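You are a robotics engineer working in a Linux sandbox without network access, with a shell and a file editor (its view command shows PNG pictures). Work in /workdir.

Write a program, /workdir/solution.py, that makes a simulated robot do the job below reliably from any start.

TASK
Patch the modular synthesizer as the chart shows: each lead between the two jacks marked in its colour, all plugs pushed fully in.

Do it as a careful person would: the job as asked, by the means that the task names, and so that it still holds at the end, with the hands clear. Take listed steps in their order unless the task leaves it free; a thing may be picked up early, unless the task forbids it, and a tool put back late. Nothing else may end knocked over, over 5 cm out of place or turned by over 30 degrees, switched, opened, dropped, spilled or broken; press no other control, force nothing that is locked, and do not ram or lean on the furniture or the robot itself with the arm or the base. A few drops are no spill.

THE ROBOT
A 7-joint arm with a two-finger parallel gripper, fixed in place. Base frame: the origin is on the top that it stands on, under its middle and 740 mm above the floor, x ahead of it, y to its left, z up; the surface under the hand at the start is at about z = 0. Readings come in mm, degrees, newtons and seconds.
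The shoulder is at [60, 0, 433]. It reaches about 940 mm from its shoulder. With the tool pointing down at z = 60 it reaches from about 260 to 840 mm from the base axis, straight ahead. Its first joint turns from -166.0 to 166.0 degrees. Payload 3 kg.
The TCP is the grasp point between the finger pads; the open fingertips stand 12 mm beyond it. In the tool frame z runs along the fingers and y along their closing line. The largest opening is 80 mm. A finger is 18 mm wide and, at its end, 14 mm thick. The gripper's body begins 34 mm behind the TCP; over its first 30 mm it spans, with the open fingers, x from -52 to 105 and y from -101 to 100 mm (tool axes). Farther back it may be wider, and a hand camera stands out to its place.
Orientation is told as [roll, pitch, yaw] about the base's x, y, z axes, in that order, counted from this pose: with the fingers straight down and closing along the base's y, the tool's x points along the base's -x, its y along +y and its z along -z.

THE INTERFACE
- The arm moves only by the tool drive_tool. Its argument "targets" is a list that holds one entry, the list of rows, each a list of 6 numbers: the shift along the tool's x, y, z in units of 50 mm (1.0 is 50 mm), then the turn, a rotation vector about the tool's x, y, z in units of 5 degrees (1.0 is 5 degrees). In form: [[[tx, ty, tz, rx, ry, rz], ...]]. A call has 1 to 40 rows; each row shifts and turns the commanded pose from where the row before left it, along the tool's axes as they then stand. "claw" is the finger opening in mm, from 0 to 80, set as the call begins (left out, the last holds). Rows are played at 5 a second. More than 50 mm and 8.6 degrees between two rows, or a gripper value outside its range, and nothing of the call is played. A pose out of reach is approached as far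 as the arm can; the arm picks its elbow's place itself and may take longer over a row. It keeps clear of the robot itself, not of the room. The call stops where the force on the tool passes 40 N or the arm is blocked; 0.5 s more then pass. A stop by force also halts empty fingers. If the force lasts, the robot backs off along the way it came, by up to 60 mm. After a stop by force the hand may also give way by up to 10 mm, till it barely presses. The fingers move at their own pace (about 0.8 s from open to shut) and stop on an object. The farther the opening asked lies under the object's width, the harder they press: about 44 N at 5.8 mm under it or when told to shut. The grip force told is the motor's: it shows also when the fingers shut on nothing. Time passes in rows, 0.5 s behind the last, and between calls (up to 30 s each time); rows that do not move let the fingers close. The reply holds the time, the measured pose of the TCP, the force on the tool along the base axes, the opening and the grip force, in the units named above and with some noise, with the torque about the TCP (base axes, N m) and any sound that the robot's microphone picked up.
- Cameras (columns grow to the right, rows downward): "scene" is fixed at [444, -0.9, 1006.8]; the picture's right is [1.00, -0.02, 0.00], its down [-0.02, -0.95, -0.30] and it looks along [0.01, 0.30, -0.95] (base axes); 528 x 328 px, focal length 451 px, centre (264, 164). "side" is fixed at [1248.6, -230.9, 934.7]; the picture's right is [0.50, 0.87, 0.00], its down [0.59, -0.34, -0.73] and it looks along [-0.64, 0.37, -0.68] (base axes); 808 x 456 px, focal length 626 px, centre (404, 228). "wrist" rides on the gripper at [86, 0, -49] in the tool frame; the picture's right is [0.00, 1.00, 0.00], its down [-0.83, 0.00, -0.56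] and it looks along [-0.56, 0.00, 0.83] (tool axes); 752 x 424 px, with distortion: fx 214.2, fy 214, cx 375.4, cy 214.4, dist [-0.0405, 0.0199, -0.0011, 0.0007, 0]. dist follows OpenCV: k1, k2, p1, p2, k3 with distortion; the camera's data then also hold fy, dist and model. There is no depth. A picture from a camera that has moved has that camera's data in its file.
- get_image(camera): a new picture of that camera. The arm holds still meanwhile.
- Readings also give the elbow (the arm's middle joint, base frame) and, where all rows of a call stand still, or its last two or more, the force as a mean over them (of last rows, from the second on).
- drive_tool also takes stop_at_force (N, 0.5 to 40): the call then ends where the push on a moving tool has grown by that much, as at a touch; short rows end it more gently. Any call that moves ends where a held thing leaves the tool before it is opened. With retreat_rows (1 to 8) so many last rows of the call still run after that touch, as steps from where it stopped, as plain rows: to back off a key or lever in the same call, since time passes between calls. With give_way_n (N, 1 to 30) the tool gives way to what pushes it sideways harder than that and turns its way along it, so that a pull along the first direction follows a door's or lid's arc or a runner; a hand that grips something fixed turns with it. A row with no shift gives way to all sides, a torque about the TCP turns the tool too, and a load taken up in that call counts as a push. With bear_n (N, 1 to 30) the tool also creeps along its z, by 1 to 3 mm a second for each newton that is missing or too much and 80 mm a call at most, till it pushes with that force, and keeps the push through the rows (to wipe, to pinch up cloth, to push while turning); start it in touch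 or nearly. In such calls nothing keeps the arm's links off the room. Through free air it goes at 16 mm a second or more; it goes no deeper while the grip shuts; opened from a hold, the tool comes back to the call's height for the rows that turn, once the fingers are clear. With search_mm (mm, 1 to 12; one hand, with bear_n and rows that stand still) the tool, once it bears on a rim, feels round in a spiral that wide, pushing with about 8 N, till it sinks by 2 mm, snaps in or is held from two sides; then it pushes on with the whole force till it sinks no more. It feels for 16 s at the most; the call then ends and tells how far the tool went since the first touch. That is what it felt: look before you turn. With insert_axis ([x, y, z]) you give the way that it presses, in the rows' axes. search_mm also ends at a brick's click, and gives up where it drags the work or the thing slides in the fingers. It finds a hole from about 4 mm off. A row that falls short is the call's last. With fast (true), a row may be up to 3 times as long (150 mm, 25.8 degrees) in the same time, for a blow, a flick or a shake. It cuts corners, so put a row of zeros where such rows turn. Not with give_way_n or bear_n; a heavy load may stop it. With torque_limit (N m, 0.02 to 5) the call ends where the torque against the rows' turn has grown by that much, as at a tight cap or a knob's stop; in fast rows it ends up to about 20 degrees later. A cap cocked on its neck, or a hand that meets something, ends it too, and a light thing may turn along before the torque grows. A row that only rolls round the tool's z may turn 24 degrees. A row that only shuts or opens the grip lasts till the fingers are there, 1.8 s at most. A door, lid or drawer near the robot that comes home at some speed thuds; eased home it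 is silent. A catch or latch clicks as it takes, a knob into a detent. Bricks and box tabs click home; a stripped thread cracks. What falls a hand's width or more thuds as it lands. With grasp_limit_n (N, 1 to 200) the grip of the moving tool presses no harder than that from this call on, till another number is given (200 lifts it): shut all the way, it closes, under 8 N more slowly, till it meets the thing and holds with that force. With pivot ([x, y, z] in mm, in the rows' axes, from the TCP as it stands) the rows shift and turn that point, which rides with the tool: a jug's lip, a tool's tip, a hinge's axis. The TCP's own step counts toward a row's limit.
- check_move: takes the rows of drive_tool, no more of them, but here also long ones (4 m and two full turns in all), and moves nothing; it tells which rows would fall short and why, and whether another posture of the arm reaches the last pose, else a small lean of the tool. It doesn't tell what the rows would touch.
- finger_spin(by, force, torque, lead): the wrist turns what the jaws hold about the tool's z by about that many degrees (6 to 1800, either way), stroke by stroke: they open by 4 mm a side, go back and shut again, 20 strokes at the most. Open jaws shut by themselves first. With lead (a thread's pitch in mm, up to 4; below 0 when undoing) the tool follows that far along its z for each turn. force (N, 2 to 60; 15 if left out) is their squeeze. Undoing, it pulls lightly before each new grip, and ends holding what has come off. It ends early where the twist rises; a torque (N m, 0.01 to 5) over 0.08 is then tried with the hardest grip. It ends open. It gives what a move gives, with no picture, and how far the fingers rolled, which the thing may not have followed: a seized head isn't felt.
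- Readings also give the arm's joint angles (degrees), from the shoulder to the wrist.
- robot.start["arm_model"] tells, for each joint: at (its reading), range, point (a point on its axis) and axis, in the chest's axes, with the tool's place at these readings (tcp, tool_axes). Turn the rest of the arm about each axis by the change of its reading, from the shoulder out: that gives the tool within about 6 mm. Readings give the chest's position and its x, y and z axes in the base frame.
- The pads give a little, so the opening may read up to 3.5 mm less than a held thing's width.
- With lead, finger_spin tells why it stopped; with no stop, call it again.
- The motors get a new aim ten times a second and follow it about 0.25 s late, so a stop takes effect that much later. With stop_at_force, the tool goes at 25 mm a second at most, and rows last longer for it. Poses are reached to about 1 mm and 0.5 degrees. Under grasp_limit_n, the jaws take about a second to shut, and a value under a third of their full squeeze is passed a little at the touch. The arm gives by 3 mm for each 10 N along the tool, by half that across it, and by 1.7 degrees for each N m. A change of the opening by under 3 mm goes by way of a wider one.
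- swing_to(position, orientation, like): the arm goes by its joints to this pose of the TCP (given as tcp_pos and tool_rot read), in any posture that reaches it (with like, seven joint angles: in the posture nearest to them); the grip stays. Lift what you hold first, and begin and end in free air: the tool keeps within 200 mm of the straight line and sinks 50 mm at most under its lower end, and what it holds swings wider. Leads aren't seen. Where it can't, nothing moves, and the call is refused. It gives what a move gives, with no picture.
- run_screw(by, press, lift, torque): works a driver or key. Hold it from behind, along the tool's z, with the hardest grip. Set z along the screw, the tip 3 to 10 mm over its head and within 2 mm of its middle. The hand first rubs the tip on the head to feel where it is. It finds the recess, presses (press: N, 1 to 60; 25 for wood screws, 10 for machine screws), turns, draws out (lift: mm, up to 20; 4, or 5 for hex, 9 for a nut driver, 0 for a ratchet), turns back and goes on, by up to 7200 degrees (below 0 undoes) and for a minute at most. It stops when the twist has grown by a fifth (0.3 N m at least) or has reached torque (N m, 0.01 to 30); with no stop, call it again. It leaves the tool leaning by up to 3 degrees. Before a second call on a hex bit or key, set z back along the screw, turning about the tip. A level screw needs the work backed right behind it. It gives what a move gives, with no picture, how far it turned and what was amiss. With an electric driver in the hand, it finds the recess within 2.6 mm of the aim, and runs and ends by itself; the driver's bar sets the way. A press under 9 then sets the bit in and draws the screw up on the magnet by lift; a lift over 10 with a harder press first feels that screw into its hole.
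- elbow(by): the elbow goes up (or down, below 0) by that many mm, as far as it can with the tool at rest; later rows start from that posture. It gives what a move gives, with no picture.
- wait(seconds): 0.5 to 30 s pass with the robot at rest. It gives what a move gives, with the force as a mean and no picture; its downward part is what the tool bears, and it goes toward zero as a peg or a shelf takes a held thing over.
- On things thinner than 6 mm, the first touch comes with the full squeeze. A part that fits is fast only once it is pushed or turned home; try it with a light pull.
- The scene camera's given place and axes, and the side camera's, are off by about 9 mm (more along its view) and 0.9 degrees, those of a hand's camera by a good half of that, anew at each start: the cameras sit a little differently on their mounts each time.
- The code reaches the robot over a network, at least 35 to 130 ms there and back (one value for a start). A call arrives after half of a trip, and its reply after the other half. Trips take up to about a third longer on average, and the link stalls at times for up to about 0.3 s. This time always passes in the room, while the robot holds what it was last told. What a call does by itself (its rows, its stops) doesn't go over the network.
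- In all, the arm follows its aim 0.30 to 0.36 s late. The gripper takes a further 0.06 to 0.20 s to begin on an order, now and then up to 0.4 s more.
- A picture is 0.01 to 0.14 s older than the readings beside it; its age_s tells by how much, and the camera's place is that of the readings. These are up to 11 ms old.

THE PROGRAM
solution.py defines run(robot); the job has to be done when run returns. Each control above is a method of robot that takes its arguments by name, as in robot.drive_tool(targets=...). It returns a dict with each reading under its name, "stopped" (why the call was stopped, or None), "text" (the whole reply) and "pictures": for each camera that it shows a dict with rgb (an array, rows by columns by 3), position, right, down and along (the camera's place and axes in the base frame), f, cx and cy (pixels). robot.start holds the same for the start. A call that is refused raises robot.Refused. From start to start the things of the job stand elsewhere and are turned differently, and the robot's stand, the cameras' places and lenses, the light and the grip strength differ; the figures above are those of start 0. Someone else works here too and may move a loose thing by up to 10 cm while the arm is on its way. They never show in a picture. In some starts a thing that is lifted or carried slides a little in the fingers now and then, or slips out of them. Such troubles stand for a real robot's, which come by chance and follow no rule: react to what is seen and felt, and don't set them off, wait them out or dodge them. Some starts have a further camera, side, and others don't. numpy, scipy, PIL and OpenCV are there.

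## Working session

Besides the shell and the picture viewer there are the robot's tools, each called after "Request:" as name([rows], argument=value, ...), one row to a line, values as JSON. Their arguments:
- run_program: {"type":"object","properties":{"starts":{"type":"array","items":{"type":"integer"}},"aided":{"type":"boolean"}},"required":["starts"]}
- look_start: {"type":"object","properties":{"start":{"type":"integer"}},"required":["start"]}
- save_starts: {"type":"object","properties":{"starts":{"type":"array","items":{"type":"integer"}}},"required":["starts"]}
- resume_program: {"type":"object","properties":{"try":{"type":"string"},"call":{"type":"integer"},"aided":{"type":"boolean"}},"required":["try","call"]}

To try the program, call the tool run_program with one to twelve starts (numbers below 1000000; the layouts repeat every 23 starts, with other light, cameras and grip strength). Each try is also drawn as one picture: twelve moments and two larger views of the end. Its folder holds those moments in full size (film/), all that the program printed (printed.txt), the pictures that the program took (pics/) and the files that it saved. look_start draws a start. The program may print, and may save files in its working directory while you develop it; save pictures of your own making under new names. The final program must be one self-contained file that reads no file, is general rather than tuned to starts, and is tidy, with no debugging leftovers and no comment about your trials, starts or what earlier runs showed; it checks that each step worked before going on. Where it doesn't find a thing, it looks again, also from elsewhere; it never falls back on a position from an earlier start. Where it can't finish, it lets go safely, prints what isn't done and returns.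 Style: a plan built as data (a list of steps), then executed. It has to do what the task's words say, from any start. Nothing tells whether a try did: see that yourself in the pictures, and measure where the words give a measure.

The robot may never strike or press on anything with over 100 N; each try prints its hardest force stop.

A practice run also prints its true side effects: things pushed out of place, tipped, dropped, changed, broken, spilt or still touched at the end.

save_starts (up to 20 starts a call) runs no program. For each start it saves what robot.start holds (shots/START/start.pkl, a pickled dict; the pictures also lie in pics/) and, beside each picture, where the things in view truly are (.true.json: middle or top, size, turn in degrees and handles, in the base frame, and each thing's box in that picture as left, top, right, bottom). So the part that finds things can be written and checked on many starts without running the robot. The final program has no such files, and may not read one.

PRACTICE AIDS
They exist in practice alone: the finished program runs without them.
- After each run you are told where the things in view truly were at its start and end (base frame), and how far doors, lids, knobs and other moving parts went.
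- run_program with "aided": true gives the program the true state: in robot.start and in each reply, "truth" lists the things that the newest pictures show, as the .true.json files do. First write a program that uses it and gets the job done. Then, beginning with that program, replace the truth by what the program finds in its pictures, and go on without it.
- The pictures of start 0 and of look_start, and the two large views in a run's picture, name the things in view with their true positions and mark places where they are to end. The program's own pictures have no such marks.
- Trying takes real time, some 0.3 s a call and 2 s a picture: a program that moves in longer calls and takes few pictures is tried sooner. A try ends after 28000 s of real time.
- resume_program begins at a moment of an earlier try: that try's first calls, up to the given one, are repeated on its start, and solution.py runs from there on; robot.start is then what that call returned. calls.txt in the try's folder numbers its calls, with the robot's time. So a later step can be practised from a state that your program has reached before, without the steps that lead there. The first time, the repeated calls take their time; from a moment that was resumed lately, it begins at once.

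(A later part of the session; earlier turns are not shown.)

```bash
cd /workdir && ls && wc -l src/* && cat src/a_head.py src/b_arm.py
```

```text
__pycache__
data
dev
old
pics
runs
shots
solution.py
src
start0
v
   64 src/a_head.py
  159 src/b_arm.py
  114 src/c_cam.py
  117 src/d_panel.py
   42 src/dbg.py
   86 src/e_plug.py
  136 src/f_map.py
  126 src/g_room.py
  152 src/h_hand.py
  194 src/i_eyes.py
  115 src/j_leads.py
  169 src/k_jack.py
  248 src/l_job.py
 1722 total
"""Patches the modular synthesizer as its chart shows, with the wrist camera and by touch.

Lengths are in mm, angles in degrees, forces in newtons; places are in the base frame.
"""
from dataclasses import dataclass, replace
from functools import cached_property
from itertools import combinations, permutations, product
from typing import Callable

import cv2
import numpy as np
from scipy import ndimage
from scipy.optimize import least_squares, minimize
from scipy.sparse.csgraph import dijkstra
from scipy.spatial import cKDTree
from scipy.spatial.transform import Rotation

UP = np.array([0.0, 0.0, 1.0])


class Trouble(Exception):
    """A step did not work out."""


def toward(heading):
    """Level unit vector with this heading."""
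    return np.array([np.cos(np.radians(heading)), np.sin(np.radians(heading)), 0.0])


def heading_of(vector):
    return float(np.degrees(np.arctan2(vector[1], vector[0])))


def wrapped(angle):
    return (angle + 180) % 360 - 180


def length(vector):
    return np.linalg.norm(vector, axis=-1)


def level(point, z=0.0):
    return np.array([point[0], point[1], z], float)


@dataclass(frozen=True)
class Frame:
    """Place of a thing on the table: x runs to its right and y to its back."""
    x: float
    y: float
    yaw: float
    z: float = 0.0

    @cached_property
    def axes(self):
        return np.array([toward(self.yaw), toward(self.yaw + 90), UP])

    def to_base(self, points):
        return np.asarray(points, float) @ self.axes + [self.x, self.y, self.z]

    def from_base(self, points):
        return (np.asarray(points, float) - [self.x, self.y, self.z]) @ self.axes.T


# ---------------------------------------------------------------- the arm

SHOULDER = np.array([60.0, 0.0, 433.0])
UPPER_ARM, FOREARM, FOREARM_CROOK = 326.6, 392.8, 12.1
WRIST_BACK, WRIST_ASIDE, WRIST_RADIUS = 207.0, 88.0, 70.0
WRIST_NEAR, WRIST_FAR = 240.0, 690.0        # easy distances of the wrist from the shoulder
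LEAST_BEND = -27.0                          # of the wrist, a little short of the joint's stop
CAMERA_IN_TOOL = np.array([86.0, 0.0, -49.0])


def azimuth(point):
    return heading_of(point - SHOULDER)


def posture(at, along):
    """For a tool at this place that points this way: the wrist's distance from the shoulder, and its bend."""
    flange = at - WRIST_BACK * along - SHOULDER
    ahead, aside = (flange * along).sum(-1), length(np.cross(flange, along)) - WRIST_ASIDE
    stretch = np.hypot(ahead, aside)
    cos = (stretch ** 2 + FOREARM ** 2 - UPPER_ARM ** 2) / (2 * stretch * FOREARM)
    return stretch, np.degrees(np.arctan2(aside, ahead) - np.arccos(np.clip(cos, -1, 1))) - FOREARM_CROOK


@dataclass(frozen=True, eq=False)
class Pose:
    """Tool pose: the camera's side faces `heading`, and `tilt` lifts that side."""
    at: np.ndarray
    heading: float
    tilt: float

    @cached_property
    def axes(self):
        ahead = toward(self.heading)
        cos, sin = np.cos(np.radians(self.tilt)), np.sin(np.radians(self.tilt))
        return np.column_stack([cos * ahead + sin * UP, toward(self.heading - 90), sin * ahead - cos * UP])

    @cached_property
    def wrist(self):
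        along = self.axes[:, 2]
        flange = self.at - WRIST_BACK * along
        aside = SHOULDER - flange
        aside -= (aside @ along) * along
        return flange + WRIST_ASIDE * aside / length(aside)

    @property
    def stretch(self):
        return length(self.wrist - SHOULDER)

    @property
    def bend(self):
        return posture(self.at, self.axes[:, 2])[1]

    def shifted(self, by):
        return replace(self, at=self.at + by)

    def drawn_back(self, distance):
        return self.shifted(-distance * self.axes[:, 2])

    def to_base(self, point):
        return self.at + self.axes @ point

    def eased(self, near=WRIST_NEAR, far=WRIST_FAR):
        """This pose, moved toward or away from the robot until it is in easy reach."""
        pose, outward = self, toward(azimuth(self.at))
        for _ in range(40):
            lack = np.clip(pose.stretch, near, far) - pose.stretch
            if abs(lack) < 0.5:
                break
            pose = pose.shifted(lack * outward)
        return pose


def aimed(point, heading, tilt, by=(0.0, 0.0, 0.0)):
    """Pose that puts the tool's point `by` on `point`, the heading counted in the last joint's range."""
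    at = point - Pose(point, heading, tilt).axes @ by
    least = azimuth(at) + 45
    return Pose(at, (heading - least) % 360 + least, tilt)


def line(start, end, step=40.0):
    """Poses on the straight way from start to end."""
    turn = np.hypot(end.heading - start.heading, end.tilt - start.tilt)
    count = int(max(length(end.at - start.at) / step, turn / 7)) + 1
    return [Pose(start.at + part * (end.at - start.at), start.heading + part * (end.heading - start.heading),
                 start.tilt + part * (end.tilt - start.tilt)) for part in np.arange(1, count + 1) / count]


def curve(start, end, step=40.0):
    """Poses from start to end that go round the robot and stay in reach."""
    near = min(WRIST_NEAR, start.stretch, end.stretch)
    far = max(WRIST_FAR, start.stretch, end.stretch)
    first, last = (np.array([azimuth(p.at), length(level(p.at - SHOULDER)), p.at[2]]) for p in (start, end))
    poses = line(start, end, step)
    bent = []
    for index, pose in enumerate(poses, 1):
        angle, radius, z = first + (last - first) * index / len(poses)
        bent.append(replace(pose, at=level(SHOULDER, z) + radius * toward(angle)).eased(near, far))
    return bent


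class Arm:
    """Drives the tool through poses and keeps the latest readings."""

    def __init__(self, robot):
        self.robot = robot
        self.sounds = ""
        self.read(robot.start)

    def read(self, reply):
        at = np.array(reply["tcp_pos"], float)
        self.axes = Rotation.from_euler("xyz", reply["tool_rot"], degrees=True).as_matrix() * [-1, 1, -1]
        self.joints = reply["joint angles"]
        rough = azimuth(at) + 180 - self.joints[6]
        heading = rough + wrapped(heading_of(self.axes[:, 1]) + 90 - rough)
        self.pose = Pose(at, heading, heading_of([-self.axes[2, 2], self.axes[2, 0]]))
        self.opening = reply["grip_width"]
        self.clock = reply["clock"]  #D
        self.force = np.array(reply["wrist_force"], float)
        self.stopped = reply.get("stopped")
        self.sounds += str(reply.get("heard", ""))

    def rows(self, poses, shift=48.0, turn=8.3):
        rows, at, axes = [], self.pose.at, self.axes
        for pose in poses:
            spin = Rotation.from_matrix(axes.T @ pose.axes).as_rotvec(degrees=True)
            count = int(max(length(pose.at - at) / shift, length(spin) / turn)) + 1
            for _ in range(count):
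                rows.append(np.r_[(pose.at - at) @ axes / 50, spin / 5] / count)
                axes = axes @ Rotation.from_rotvec(spin / count, degrees=True).as_matrix()
            at = pose.at
        return np.array(rows).tolist()

    def reaches(self, poses):
        """Whether the arm can follow these poses from where it stands."""
        poses = poses[::-(len(poses) // 40 + 1)][::-1]
        try:
            return not self.robot.check_move(targets=[self.rows(poses, 1000, 170)]).get("would fall short")
        except self.robot.Refused:
            return False

    def follow(self, poses, rest=0, **options):
        """Goes through the poses; False if something stopped the tool on the way."""
        rows = self.rows(poses) + [[0.0] * 6] * rest
        for first in range(0, len(rows), 40):
            self.read(self.robot.drive_tool(targets=[rows[first:first + 40]], **options))
            if self.stopped:
                if 'stop_at_force' not in options: note('   stopped:', self.stopped, self.force)  #D
                return False
        if length(self.pose.at - poses[-1].at) > 12:
            raise Trouble("the arm fell short of a pose")
        return True

    def go(self, pose, step=40.0, **options):
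        return self.follow(line(self.pose, pose, step), **options)

    def grip(self, opening):
        self.read(self.robot.drive_tool(targets=[[[0.0] * 6] * 5], claw=opening))
```

Request:
run_program(starts=[17,18,3,20], aided=true)

```text
start 17: the program ran to its end; ended at 1079 s after 542 calls; force stops 1, the hardest at 40 N; side effects: patch green b is still touched; patch green lead is still touched; picture: runs/018_start17/film.png
truly, at the start (base frame, mm): yellow patch lead middle [249.0, 179.0, 12.0]; yellow plug middle [154.0, 112.0, 5.0], turned 156.0 degrees; yellow plug middle [189.0, 95.0, 5.0], turned 156.0 degrees; blue patch lead middle [545.0, 223.0, 2.0]; blue plug middle [507.0, 112.0, 5.0], turned 171.0 degrees; blue plug middle [546.0, 106.0, 5.0], turned 171.0 degrees; red patch lead middle [72.0, 393.0, 2.0]; red plug middle [-14.0, 314.0, 5.0], turned 143.0 degrees; red plug middle [17.0, 289.0, 5.0], turned 143.0 degrees; green patch lead middle [407.0, 233.0, 2.0]; green plug middle [381.0, 119.0, 5.0], turned 178.0 degrees; green plug middle [422.0, 117.0, 5.0], turned 177.0 degrees; modular synthesizer middle [297.0, 299.0, 34.0], turned 15.0 degrees; patch chart middle [411.0, 550.0, 133.0], turned 8.0 degrees
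truly, at the end (base frame, mm): yellow patch lead middle [438.0, -5.0, 6.0]; yellow plug middle [540.0, -7.0, 5.0], turned 52.0 degrees; yellow plug middle [551.0, -35.0, 5.0], turned 64.0 degrees; blue patch lead middle [541.0, 225.0, 2.0]; blue plug middle [507.0, 113.0, 5.0], turned 171.0 degrees; blue plug middle [546.0, 107.0, 5.0], turned 175.0 degrees; red patch lead middle [72.0, 393.0, 2.0]; green patch lead middle [312.0, 141.0, 25.0]; green plug middle [365.0, 232.0, 5.0], turned -110.0 degrees; green plug middle [299.0, 108.0, 7.0], turned 16.0 degrees; modular synthesizer middle [297.0, 312.0, 34.0], turned 20.0 degrees
Could not plug the green lead into jack 6: the plug did not stay in the jack.

start 18: the program ran to its end; ended at 194 s after 158 calls; force stops 0; side effects: none; picture: runs/018_start18/film.png
truly, at the start (base frame, mm): yellow patch lead middle [171.0, -188.0, 2.0]; yellow plug middle [66.0, -135.0, 5.0], turned 73.0 degrees; yellow plug middle [55.0, -173.0, 5.0], turned 73.0 degrees; blue patch lead middle [154.0, -597.0, 2.0]; blue plug middle [39.0, -566.0, 5.0], turned 91.0 degrees; blue plug middle [39.0, -606.0, 5.0], turned 91.0 degrees; red patch lead middle [357.0, -2.0, 2.0]; red plug middle [240.0, 7.0, 5.0], turned 96.0 degrees; red plug middle [244.0, -32.0, 5.0], turned 96.0 degrees; green patch lead middle [247.0, -515.0, 2.0]; green plug middle [130.0, -527.0, 5.0], turned 106.0 degrees; green plug middle [141.0, -566.0, 5.0], turned 106.0 degrees; modular synthesizer middle [221.0, -304.0, 34.0], turned -89.0 degrees; patch chart middle [510.0, -327.0, 133.0], turned -91.0 degrees
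truly, at the end (base frame, mm): yellow patch lead middle [171.0, -188.0, 2.0]; yellow plug middle [66.0, -135.0, 5.0], turned 73.0 degrees; yellow plug middle [55.0, -173.0, 5.0], turned 73.0 degrees; blue patch lead middle [154.0, -597.0, 2.0]; blue plug middle [39.0, -566.0, 5.0], turned 91.0 degrees; blue plug middle [39.0, -606.0, 5.0], turned 91.0 degrees; red patch lead middle [357.0, -2.0, 2.0]; red plug middle [240.0, 7.0, 5.0], turned 96.0 degrees; red plug middle [244.0, -32.0, 5.0], turned 96.0 degrees; green patch lead middle [247.0, -515.0, 2.0]; green plug middle [130.0, -527.0, 5.0], turned 106.0 degrees; green plug middle [141.0, -566.0, 5.0], turned 106.0 degrees; modular synthesizer middle [221.0, -304.0, 34.0], turned -89.0 degrees

start 3: the program ran to its end; ended at 395 s after 206 calls; force stops 0; side effects: patch yellow a is still touched; picture: runs/018_start3/film.png
truly, at the start (base frame, mm): yellow patch lead middle [287.0, -68.0, 2.0]; yellow plug middle [172.0, -46.0, 5.0], turned 89.0 degrees; yellow plug middle [171.0, -86.0, 5.0], turned 89.0 degrees; blue patch lead middle [161.0, -527.0, 2.0]; blue plug middle [53.0, -571.0, 5.0], turned 121.0 degrees; blue plug middle [74.0, -605.0, 5.0], turned 122.0 degrees; red patch lead middle [307.0, 36.0, 2.0]; red plug middle [189.0, 33.0, 5.0], turned 102.0 degrees; red plug middle [197.0, -6.0, 5.0], turned 102.0 degrees; green patch lead middle [251.0, -456.0, 3.0]; green plug middle [139.0, -494.0, 5.0], turned 115.0 degrees; green plug middle [165.0, -535.0, 5.0], turned 124.0 degrees; patch chart middle [506.0, -235.0, 133.0], turned -96.0 degrees; modular synthesizer middle [267.0, -295.0, 34.0], turned -81.0 degrees
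truly, at the end (base frame, mm): yellow patch lead middle [-77.0, -383.0, 8.0]; yellow plug middle [64.0, -346.0, 6.0], turned 58.0 degrees; blue patch lead middle [-58.0, -538.0, 4.0]; blue plug middle [47.0, -408.0, 6.0], turned 122.0 degrees; blue plug middle [8.0, -694.0, 5.0], turned 35.0 degrees; red patch lead middle [307.0, 36.0, 2.0]; red plug middle [189.0, 33.0, 5.0], turned 102.0 degrees; red plug middle [197.0, -6.0, 5.0], turned 102.0 degrees; green patch lead middle [153.0, -597.0, 17.0]; green plug middle [-6.0, -556.0, 5.0], turned 72.0 degrees; green plug middle [323.0, -603.0, 5.0], turned 97.0 degrees; modular synthesizer middle [284.0, -298.0, 34.0], turned -73.0 degrees; orange block middle [162.0, -760.0, 30.0], turned -85.0 degrees

start 20: the program ran to its end; ended at 717 s after 422 calls; force stops 0; side effects: none; picture: runs/018_start20/film.png
truly, at the start (base frame, mm): yellow patch lead middle [250.0, 167.0, 2.0]; yellow plug middle [180.0, 83.0, 5.0], turned 134.0 degrees; yellow plug middle [208.0, 55.0, 5.0], turned 134.0 degrees; blue patch lead middle [753.0, -124.0, 2.0]; blue plug middle [638.0, -148.0, 5.0], turned 111.0 degrees; blue plug middle [652.0, -185.0, 5.0], turned 111.0 degrees; red patch lead middle [211.0, 352.0, 2.0]; red plug middle [156.0, 248.0, 5.0], turned 162.0 degrees; red plug middle [193.0, 236.0, 5.0], turned 162.0 degrees; green patch lead middle [495.0, -102.0, 2.0]; green plug middle [380.0, -123.0, 5.0], turned 111.0 degrees; green plug middle [394.0, -161.0, 5.0], turned 111.0 degrees; patch chart middle [552.0, 290.0, 133.0], turned -44.0 degrees; modular synthesizer middle [410.0, 64.0, 34.0], turned -58.0 degrees
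truly, at the end (base frame, mm): yellow patch lead middle [335.0, 50.0, 51.0]; yellow plug middle [294.0, -116.0, 5.0], turned -2.0 degrees; yellow plug middle [305.0, 143.0, 63.0], turned -145.0 degrees; blue patch lead middle [365.0, -5.0, 55.0]; blue plug middle [324.0, 113.0, 63.0], turned 166.0 degrees; blue plug middle [338.0, -190.0, 5.0], turned 179.0 degrees; red patch lead middle [398.0, 170.0, 101.0]; red plug middle [361.0, 54.0, 63.0], turned 144.0 degrees; green patch lead middle [532.0, -134.0, 3.0]; green plug middle [695.0, -26.0, 5.0], turned 97.0 degrees; green plug middle [421.0, -304.0, 6.0], turned -35.0 degrees; modular synthesizer middle [410.0, 64.0, 34.0], turned -58.0 degrees; orange block middle [652.0, -352.0, 30.0], turned -40.0 degrees; teal block middle [716.0, -289.0, 45.0], turned -46.0 degrees; cream block middle [701.0, -416.0, 15.0], turned -50.0 degrees
Could not plug the yellow lead into jack 3: the fingers missed the lead.
```

```bash
cd /workdir && cat src/c_cam.py src/d_panel.py src/e_plug.py src/f_map.py
```

```text
# ---------------------------------------------------------------- the hand and its camera

COLOURS = ["yellow", "blue", "red", "green"]
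HUES = [(46, 9, 0.73), (220, 14, 0.62), (-2, 12, 0.66), (132, 22, 0.51)]      # hue, its spread, saturation
DARK = 24.0             # pixels below this brightness show no sure colour


def hand_boxes(opening):
    """The hand as boxes in tool axes (x from, to, y from, to, z from, to), the fingers first."""
    gap = opening / 2
    return np.array([
        [-9.5, 9.5, gap, gap + 14, -10, 12], [-9.5, 9.5, -gap - 14, -gap, -10, 12],
        [-10.5, 10.5, gap + 5, gap + 26, -36, -10], [-10.5, 10.5, -gap - 26, -gap - 5, -36, -10],
        [-22, 22, -101, 101, -55, -35], [-30, 30, -101, 101, -105, -55], [-52, -30, -18, 18, -85, -45],
        [72, 111, -16, 16, -88, -48], [30, 80, -6, 6, -105, -70], [-45, 45, -45, 45, -160, -105],
        [-36, 36, -98, -45, -150, -105], [-12, 12, 45, 100, -135, -105], [-48, 48, -48, 48, -290, -160]])


def corners_of(box):
    return np.array([[x, y, z] for x in box[:2] for y in box[2:4] for z in box[4:]], float)


class Picture:
    """A picture of the wrist camera. `mount` corrects its given data: shift, turn, focal length, centre."""

    def __init__(self, shot, opening, mount):
        self.shot, self.opening = shot, opening
        self.rgb = shot["rgb"].astype(np.float32)
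        self.given = Rotation.from_matrix(np.column_stack([shot["right"], shot["down"], shot["along"]]))
        self.correct(mount)

    def correct(self, mount):
        self.eye = np.array(self.shot["position"]) + self.given.apply(mount[:3])
        self.axes = (self.given * Rotation.from_rotvec(mount[3:6], degrees=True)).as_matrix()
        self.focal = np.array([self.shot["f"], self.shot.get("fy", self.shot["f"])]) * (1 + mount[6] / 100)
        self.centre = np.array([self.shot["cx"], self.shot["cy"]]) - 0.5 + mount[7:9]

    def distorted(self, flat):
        k1, k2, p1, p2, k3 = self.shot.get("dist", np.zeros(5))
        x, y = flat[..., 0], flat[..., 1]
        r2 = np.minimum(x * x + y * y, 5)
        gain = 1 + r2 * (k1 + r2 * (k2 + r2 * k3))
        return np.stack([x * gain + 2 * p1 * x * y + p2 * (r2 + 2 * x * x),
                         y * gain + 2 * p2 * x * y + p1 * (r2 + 2 * y * y)], -1)

    def project(self, points):
        seen = (points - self.eye) @ self.axes
        flat = np.where(seen[..., 2:] > 1, seen[..., :2] / np.maximum(seen[..., 2:], 1), 4)
        return self.distorted(np.clip(flat, -4, 4)) * self.focal + self.centre

    def rays(self, pixels):
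        flat = bent = (pixels - self.centre) / self.focal
        for _ in range(12):
            flat = flat + 0.6 * (bent - self.distorted(flat))
        rays = flat @ self.axes.T[:2] + self.axes[:, 2]
        return rays / length(rays)[..., None]

    def on_plane(self, pixels, point, normal=UP):
        rays = self.rays(pixels)
        return self.eye + rays * ((point - self.eye) @ normal / (rays @ normal))[..., None]

    def sample(self, image, points):
        """Values of an image of this picture's size at the points, and which of the points show."""
        pixels = self.project(points).astype(np.float32)
        shape = pixels.shape[:-1]
        pixels = pixels.reshape(shape[0], -1, 2)
        values = cv2.remap(image, pixels, None, cv2.INTER_LINEAR).reshape(shape + image.shape[2:])
        return values, cv2.remap(self.beside_hand, pixels, None, cv2.INTER_NEAREST).reshape(shape) > 0

    def outside(self, solids):
        """Mask of the pixels that none of these solids covers; each is the hull of its points."""
        mask = np.ones(self.rgb.shape[:2], np.uint8)
        for points in solids:
            points = points[(points - self.eye) @ self.axes[:, 2] > 10]
            if len(points):
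                cv2.fillConvexPoly(mask, cv2.convexHull(np.rint(self.project(points)).astype(np.int32)), 0)
        return mask

    @cached_property
    def beside_hand(self):
        """Mask of the pixels that the hand does not cover."""
        to_camera = np.array([[0, 1, 0], [-0.829, 0, -0.559], [-0.559, 0, 0.829]])
        boxes = [(corners_of(box) - CAMERA_IN_TOOL) @ to_camera.T for box in hand_boxes(self.opening)[:4]]
        mask = self.outside(self.shot["position"] + self.given.apply(np.vstack(boxes[side::2])) for side in (0, 1))
        mask[int(self.centre[1] + 0.75 * self.focal[1]):] = 0
        return cv2.erode(mask, np.ones((5, 5)), borderValue=0)

    @cached_property
    def balanced(self):
        """The picture without its colour cast."""
        pixels = np.log(self.rgb[::4, ::4].reshape(-1, 3) + 1)
        tints = (pixels - pixels.mean(1, keepdims=True))[pixels.mean(1) >= np.percentile(pixels.mean(1), 40)]
        cast = np.zeros(3)
        for width in (0.15, 0.1, 0.05, 0.03):
            cast = np.average(tints, 0, np.exp(-(length(tints - cast) / width) ** 2) + 1e-9)
        return self.rgb / np.exp(cast).astype(np.float32)

    @cached_property
    def smooth(self):
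        return cv2.GaussianBlur(self.balanced, None, 2)

    @cached_property
    def saturation(self):
        return cv2.cvtColor(self.smooth, cv2.COLOR_RGB2HSV)[..., 1]

    @cached_property
    def cover(self):
        """For each pixel and each lead's colour, the share of the pixel that has this colour."""
        hue, saturation, value = cv2.split(cv2.cvtColor(cv2.GaussianBlur(self.balanced, None, 0.6), cv2.COLOR_RGB2HSV))
        return np.dstack([np.clip((saturation / full - 0.2) / 0.6, 0, 1) * np.clip(2 * value / DARK - 1, 0, 1)
                          * np.clip(3 - 2.2 * abs(wrapped(hue - middle)) / spread, 0, 1)
                          for middle, spread, full in HUES])


# ---------------------------------------------------------------- the synthesizer and the chart

PANEL_Z = 53.0
MODULE_WIDTH, MODULE_HALF_HEIGHT = 70.0, 64.25
MODULE_COLOURS = np.array([[195, 182, 160], [50, 50, 52], [165, 175, 185], [95, 65, 125]])
JACKS = np.array([[35 * (i - 3.5), -46] for i in range(8)] + [[70 * (i - 1.5), -12] for i in range(4)])


@dataclass(frozen=True)
class Face:
    """A plane that shows the four modules: the panel itself, or its drawing on the chart."""
    middle: tuple
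    slope: float
    scale: float

    def axes(self, frame):
        return Rotation.from_euler("x", self.slope, degrees=True).as_matrix().T @ frame.axes

    def to_base(self, frame, spots):
        return frame.to_base(self.middle) + self.scale * spots @ self.axes(frame)[:2]

    def from_pixels(self, frame, picture, pixels):
        middle, axes = frame.to_base(self.middle), self.axes(frame)
        return (picture.on_plane(pixels, middle, axes[2]) - middle) @ axes[:2].T / self.scale


PANEL = Face((0, 0, PANEL_Z), 0, 1)
DRAWING = Face((0, -5, 164), 60, 1.32)


def likeness(face, frame, pictures):
    """How well the modules' colours show there, in the picture that shows them best (1 at most)."""
    across, up = np.meshgrid(np.linspace(-133, 133, 20), np.linspace(-58, 58, 7))
    spots = np.stack([across.ravel(), up.ravel()], -1)
    colours = np.log(MODULE_COLOURS[(spots[:, 0] // MODULE_WIDTH).astype(int) + 2])
    scores = [0.0]
    for picture in pictures:
        seen, shows = picture.sample(picture.smooth, face.to_base(frame, spots))
        if shows.mean() > 0.6:
            pair = [c[shows] - c[shows].mean(0) for c in (np.log(seen + 5), colours)]
            pair = [(c - 0.6 * c.mean(1, keepdims=True)).ravel() for c in pair]
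            scores.append(pair[0] @ pair[1] / (length(pair[0]) * length(pair[1]) + 0.3) * shows.mean() ** 0.3)
    return max(scores)


def find_face(face, pictures):
    """Rough frame of the thing that bears this face, from its purple module; None if it isn't seen."""
    purple_spot = np.array([1.5 * MODULE_WIDTH, 0])
    guesses = []
    for picture in pictures:
        red, green, blue = np.moveaxis(np.log(picture.smooth + 5), -1, 0)
        purple = ndimage.binary_closing((red - green > 0.08) & (blue - green > 0.3), iterations=3)
        _, _, stats, middles = cv2.connectedComponentsWithStats(purple.astype(np.uint8))
        for pixel in middles[1:][stats[1:, cv2.CC_STAT_AREA] > 250]:
            point = picture.on_plane(pixel, face.middle[2] * UP)
            for yaw in range(-180, 180, 6):
                x, y, _ = point - face.to_base(Frame(0, 0, yaw), purple_spot)
                guesses.append((likeness(face, Frame(x, y, yaw), [picture]), (x, y, yaw), picture))
    fits = [minimize(lambda v: -likeness(face, Frame(*v), [picture]), start, method="Nelder-Mead",
                     options=dict(initial_simplex=start + np.vstack([np.zeros(3), np.diag([10, 10, 4])]),
                                  xatol=0.5, fatol=0.005))
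            for _, start, picture in sorted(guesses, key=lambda guess: -guess[0])[:6]]
    best = min(fits, key=lambda fit: fit.fun, default=None)
    return Frame(*best.x) if best and best.fun < -0.7 else None


def module_edges(face):
    """Points on the modules' borders, and for each the direction in which it gets lighter."""
    edges = [((x * MODULE_WIDTH, y), (way, 0)) for x, way in ((-1, -1), (0, 1), (1, -1))
             for y in np.linspace(-56, 56, 11)]
    modules, way = ((-1.5, 0.5), -1) if face is PANEL else ((-0.5, 1.5), 1)
    edges += [((module * MODULE_WIDTH + x, side * MODULE_HALF_HEIGHT), (0, side * way))
              for module in modules for side in (-1, 1) for x in (-30, -23, -16, -9, 9, 16, 23, 30)]
    return np.array(edges, float).swapaxes(0, 1)


def find_edges(face, frame, picture, reach):
    """The border points that show within `reach` of their expected place, with their true pixels."""
    spots, ways = module_edges(face)
    steps = np.arange(-reach - 3, reach + 3.1, 0.25)
    grid = (spots[:, None, None] + steps[:, None, None] * ways[:, None, None]
            + np.linspace(-3, 3, 5)[:, None] * ways[:, None, None, ::-1])
    grey, shows = picture.sample(picture.rgb.mean(2), face.to_base(frame, grid))
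    grey = grey.mean(2)
    rise = ndimage.gaussian_filter1d(grey, max(3, reach / 2), order=1)[:, 12:-12] / (grey.mean(1)[:, None] + 5)
    peak = rise.argmax(1)
    found = np.flatnonzero(shows.all((1, 2)) & (peak > 0) & (peak < rise.shape[1] - 1) & (rise.max(1) > 0.02))
    before, top, after = (rise[found, peak[found] + step] for step in (-1, 0, 1))
    offsets = steps[12 + peak[found]] + 0.125 * (before - after) / (before - 2 * top + after - 1e-9)
    spots, ways = spots[found], ways[found]
    return spots, ways, picture.project(face.to_base(frame, spots + offsets[:, None] * ways))


def fit_face(face, frame, pictures, mount=None, reaches=(10, 4, 2), rise=0.01):
    """Fits the frame, and the camera's mount if given, to the modules' borders.

    `rise` is how far the frame's height may well be off. Returns the frame, the mount and the
    number of border points that agree with them.
    """
    def misfits(values):
        parts = []
        for picture, (spots, ways, pixels) in zip(pictures, edges):
            if mount is not None:
                picture.correct(values[5:])
            seen = face.from_pixels(Frame(*values[:4]), picture, pixels)
            parts.append(((seen - spots) * ways).sum(1) - values[4])
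        return np.concatenate(parts)

    values = np.r_[frame.x, frame.y, frame.yaw, 0, 0, [] if mount is None else mount]
    spread = np.array([rise, 0.5, 15, 15, 20, 1.5, 1.5, 1.5, 0.5, 1.5, 1.5])[:len(values) - 3]
    for reach in reaches:
        edges = [find_edges(face, Frame(*values[:4]), picture, reach) for picture in pictures]
        values = least_squares(lambda v: np.r_[misfits(v) * 10 / reach, v[3:] / spread], values,
                               loss="soft_l1" if reach > 4 else "cauchy", f_scale=1.5).x
    return Frame(*values[:4]), values[5:], (abs(misfits(values)) < reaches[-1] / 2.5).sum()


# ---------------------------------------------------------------- plugs

TIP_LENGTH, BODY_LENGTH, BODY_RADIUS, CORD_RADIUS = 15.0, 25.0, 4.75, 2.0
PLUG_PARTS = np.array([[0, BODY_LENGTH, BODY_RADIUS], [10, 34, 3.2], [10, 60, CORD_RADIUS]])  # from, to, radius
CORD_LENGTH = 380.0


@dataclass(frozen=True, eq=False)
class Plug:
    """A plug: its shoulder, where the coloured body ends and the metal begins, and the way it points."""
    shoulder: np.ndarray
    way: np.ndarray

    @property
    def heading(self):
        return heading_of(self.way)

    @property
    def pitch(self):
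        return float(np.degrees(np.arcsin(self.way[2])))

    def behind(self, distance):
        return self.shoulder - np.multiply.outer(distance, self.way)

    def in_tool(self, pose):
        return Plug((self.shoulder - pose.at) @ pose.axes, self.way @ pose.axes)

    def in_base(self, pose):
        return Plug(pose.to_base(self.shoulder), pose.axes @ self.way)

    def passing(self, eye, rays):
        """Where rays pass the axis: how far behind the shoulder, how near, at what sine and cosine."""
        to_eye, cos = eye - self.shoulder, rays @ self.way
        sin = np.sqrt(np.maximum(1 - cos ** 2, 1e-4))
        behind = (cos * (rays @ to_eye) - to_eye @ self.way) / sin ** 2
        return behind, abs(rays @ np.cross(self.way, to_eye)) / sin, sin, abs(cos)

    def depth_in_outline(self, eye, rays):
        """How far inside the outline of the coloured parts each ray runs (below 0: outside)."""
        behind, near, sin, cos = self.passing(eye, rays)
        first, last, radius = PLUG_PARTS.T[..., None]
        ends = np.minimum(behind - first, last - behind) * sin + np.sqrt(np.maximum(radius ** 2 - near ** 2, 0)) * cos
        return np.minimum(radius - near, ends).max(0)


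def fit_plug(pictures, colour, guess, shifts, turns):
    """Fits a plug's outline to the pictures.

    `shifts` and `turns` are the vectors by which it may well differ from the guess; four times that is the most.
    Returns the plug and how well it matches, from 0 to 1.
    """
    shifts, turns = np.reshape(shifts, (-1, 3)), np.reshape(turns, (-1, 3))

    def varied(values):
        values = 4 * np.tanh(values / 4)
        way = Rotation.from_rotvec(values[len(shifts):-2] @ turns, degrees=True).apply(guess.way)
        return Plug(guess.behind(15) + values[:len(shifts)] @ shifts + 15 * way, way)

    def patch(picture, plug, margin):
        outline = corners_of(np.tile([-1, 1], 3) * (BODY_RADIUS + margin))
        box = picture.outside([np.vstack([plug.behind(end) + outline for end in (0, 35)])])
        rows, columns = np.nonzero(picture.beside_hand > box)
        rays = picture.rays(np.column_stack([columns, rows]).astype(float))
        cover = picture.cover[rows, columns]
        keep = ((plug.depth_in_outline(picture.eye, rays) > -margin) & (plug.passing(picture.eye, rays)[0] < 36)
                & (cover.sum(1) - cover[:, colour] < 0.4) & (picture.rgb[rows, columns].max(1) > DARK))
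        return picture, rays[keep], cover[keep, colour]

    def drawn(values):
        plug = varied(values)
        depths = [plug.depth_in_outline(picture.eye, rays) * picture.focal[0] / length(picture.eye - guess.shoulder)
                  for picture, rays, _ in patches]
        return 0.5 + 0.5 * np.tanh((np.concatenate(depths) + 0.3 * values[-2]) / blur / np.exp(0.3 * values[-1]))

    values = np.zeros(len(shifts) + len(turns) + 2)
    for margin, blur in ((7, 2.0), (3, 1.0)):
        patches = [patch(picture, varied(values), margin) for picture in pictures]
        seen = np.concatenate([cover for _, _, cover in patches])
        if len(seen) < 30:
            return guess, 0.0
        values = least_squares(lambda v: np.r_[(drawn(v) - seen) * 3, v * 0.7], values, loss="soft_l1",
                               max_nfev=30).x
    model = drawn(values)
    return varied(values), np.minimum(model, seen).sum() / max(np.maximum(model, seen).sum(), 10)


# ---------------------------------------------------------------- the table and what is on it

def surface(box, spacing=6):
    """Points on the top and the sides of a box."""
    ticks = [np.linspace(low, high, int((high - low) / spacing) + 2) for low, high in np.reshape(box, (3, 2))]
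    points = np.stack(np.meshgrid(*ticks), -1).reshape(-1, 3)
    return points[np.isin(points[:, 0], box[:2]) | np.isin(points[:, 1], box[2:4]) | (points[:, 2] == box[5])]


CASE = [surface((-141, 141, -69.5, 69.5, 0, PANEL_Z)),
        surface((-154, -141, -74, 74, 0, PANEL_Z)), surface((141, 154, -74, 74, 0, PANEL_Z))]
KNOBS = surface((-131, 131, 37, 53, PANEL_Z, 68))
STAND = surface((-195, 145, -120, 220, 70, 100), 8)         # the plate that the robot is bolted to
POST = surface((-180, -110, 135, 205, 100, 700), 20)
STANDING_PLUG = np.vstack([surface((-4, 4, -4, 4, 0, 25), 8), surface((-2, 2, -2, 2, 25, 35), 8)])
BOARD = np.array([[x, -98 + 0.577 * z, z] for x in np.linspace(-210, 210, 36) for z in np.linspace(0, 265, 26)])


class TableMap:
    """The table from above, a cell to the millimetre, with the share of each cell that each lead covers."""
    LOW, HIGH = np.array([-560, -440]), np.array([600, 320])

    def __init__(self, frame):
        self.frame = frame
        columns, rows = np.meshgrid(*(np.arange(size) for size in self.HIGH - self.LOW))
        self.points = self.point_of(np.dstack([rows, columns]))
        self.cover = np.zeros(rows.shape + (len(COLOURS),), np.float32)
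        self.inland = np.zeros(rows.shape)
        self.clutter = np.zeros((0, 3))

    def point_of(self, cells):
        return self.frame.to_base(np.insert(cells[..., ::-1] + self.LOW, 2, 0, axis=-1))

    def at(self, layer, points):
        cells = self.frame.from_base(points)[..., 1::-1] - self.LOW[::-1]
        return ndimage.map_coordinates(layer, np.moveaxis(np.atleast_2d(cells), -1, 0), order=1)

    def add_leads(self, pictures, synth, solids):
        """Draws the leads anew wherever the pictures show the table or the top of the synthesizer."""
        on_synth = (abs(synth.from_base(self.points)[..., :2]) < (152, 68)).all(2)
        points = self.points + np.where(on_synth, PANEL_Z + 3.5, 3.5)[..., None] * UP
        total, weights = np.zeros_like(self.cover), np.zeros(on_synth.shape, np.float32)
        for picture in pictures:
            beside_solids = cv2.erode(picture.outside(solids), np.ones((3, 3)))
            values, shows = picture.sample(np.dstack([picture.cover, beside_solids]), points)
            sight = picture.eye - points
            weight = (200 * sight[..., 2] / length(sight) ** 2) ** 6 * shows * (on_synth | (values[..., -1] > 0.9))
            total += weight[..., None] * values[..., :-1]
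            weights += weight
        seen = weights > 3e-4
        self.cover[seen] = total[seen] / weights[seen, None]

    def expect(self, colour, track):
        """Draws a lead along the track where it has been put, until pictures show better."""
        layer = np.zeros(self.inland.shape, np.float32)
        cv2.polylines(layer, [(self.frame.from_base(track)[:, :2] - self.LOW).astype(np.int32)], False, 1, 4)
        self.cover[..., colour] = layer

    def add_clutter(self, pictures, solids):
        """Finds how far the table goes, and the room that other things on it take up."""
        voxels = self.points[::8, ::8, None] + np.arange(4, 170, 12)[:, None] * UP
        views, solid, plain = np.zeros((3,) + voxels.shape[:3])
        for picture in pictures:
            thick = cv2.morphologyEx(picture.saturation, cv2.MORPH_OPEN, np.ones((11, 11)))
            beside_solids = cv2.erode(picture.outside(solids), np.ones((9, 9)))
            values, shows = picture.sample(np.dstack([thick, beside_solids]), voxels)
            shows &= values[..., 1] > 0.9
            views += shows
            solid += shows & (values[..., 0] > 0.18)
            plain += shows & (values[..., 0] < 0.11)
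        grey = plain[..., 0] > 0.8 * np.maximum(views[..., 0], 2)
        labels, count = ndimage.label(ndimage.binary_opening(grey, iterations=3))
        if not count:
            raise Trouble("the table is not to be seen")
        table = ndimage.binary_fill_holes(labels == 1 + np.bincount(labels.ravel())[1:].argmax())
        self.inland = 8 * np.kron(ndimage.distance_transform_edt(np.pad(table, 1))[1:-1, 1:-1], np.ones((8, 8)))
        behind_edge = table.astype(np.uint8)
        behind_edge[len(table) // 2:] = 1
        cv2.fillConvexPoly(behind_edge, cv2.convexHull(cv2.findNonZero(behind_edge)), 1)
        taken = np.cumprod((views > 0) & (solid == views), 2) * cv2.erode(behind_edge, np.ones((7, 7)))[..., None] > 0
        self.clutter = voxels[taken & ndimage.binary_opening(taken[..., 1], np.ones((3, 3)))[..., None]] + 8 * UP

    def lead(self, colour):
        """Points that a lead covers."""
        labels, _ = ndimage.label(self.cover[..., colour] > 0.3, np.ones((3, 3)))
        return self.point_of(np.argwhere((labels > 0) & (np.bincount(labels.ravel())[labels] > 40)))

    def plugs(self, colour):
        """Rough places of the plugs of one colour, the likeliest first."""
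        layer = self.cover[..., colour]
        thick = np.argwhere(cv2.GaussianBlur(layer, None, 3)[::2, ::2] > 0.6) * 2
        if not len(thick):
            return []
        middles = self.point_of(thick[::len(thick) // 1000 + 1])
        ways = np.array([toward(heading) for heading in range(0, 360, 8)])

        def mean(along, across):
            spots = [step * ways + side * np.cross(UP, ways) for step in along for side in across]
            return self.at(layer, middles[:, None, None] + np.array(spots)).mean(1)

        scores = (mean((-9, -4, 1, 6, 10), (-3.2, 0, 3.2)) - 0.7 * mean((15, 18, 22), (-3, 0, 3))
                  - 0.7 * mean((-9, 0, 9), (-7.5, 7.5)) + 0.3 * mean((-16, -20, -24), (0,))
                  - 0.3 * mean((-20, -24), (-5, 5)))
        plugs = []
        while scores.max() > 0.7 and len(plugs) < 5:
            middle, way = np.unravel_index(scores.argmax(), scores.shape)
            plugs.append(Plug(middles[middle] + ways[way] * BODY_LENGTH / 2, ways[way]))
            apart = middles - middles[middle]
            scores[(abs(apart @ ways[way]) < 25) & (length(np.cross(apart, ways[way])) < 8)] = 0
        return plugs

    def cord(self, colour, spacing=12):
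        """Places where one cord runs alone and fairly straight, each with its heading."""
        points = self.lead(colour)
        places = []
        for point in points[np.unique(points // spacing, axis=0, return_index=True)[1]]:
            point = points[length(points - point) < 8].mean(0)
            spread, axes = np.linalg.eigh(np.cov(points[length(points - point) < 13, :2].T, bias=True))
            if spread[0] < 5.5 and spread[1] > 42:
                places.append((point, heading_of(axes[:, 1])))
        return places

    def overlap(self, upper, lower):
        """How much of the one lead lies across a break in the other."""
        points = self.lead(upper)
        ways = np.array([toward(heading) for heading in range(0, 180, 10)])
        around = points[:, None, None] + np.multiply.outer([-12, -8, 8, 12], ways)
        return int((self.at(self.cover[..., lower], around).min(1).max(1, initial=0) > 0.4).sum())

    def along_lead(self, colour, start):
        """Points of a lead, and how far along the cord each is from `start`."""
        points = np.vstack([level(start), np.unique(np.rint(self.lead(colour) / 3), axis=0) * 3])
        tree = cKDTree(points)
        return points, dijkstra(tree.sparse_distance_matrix(tree, 17), indices=0)
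```

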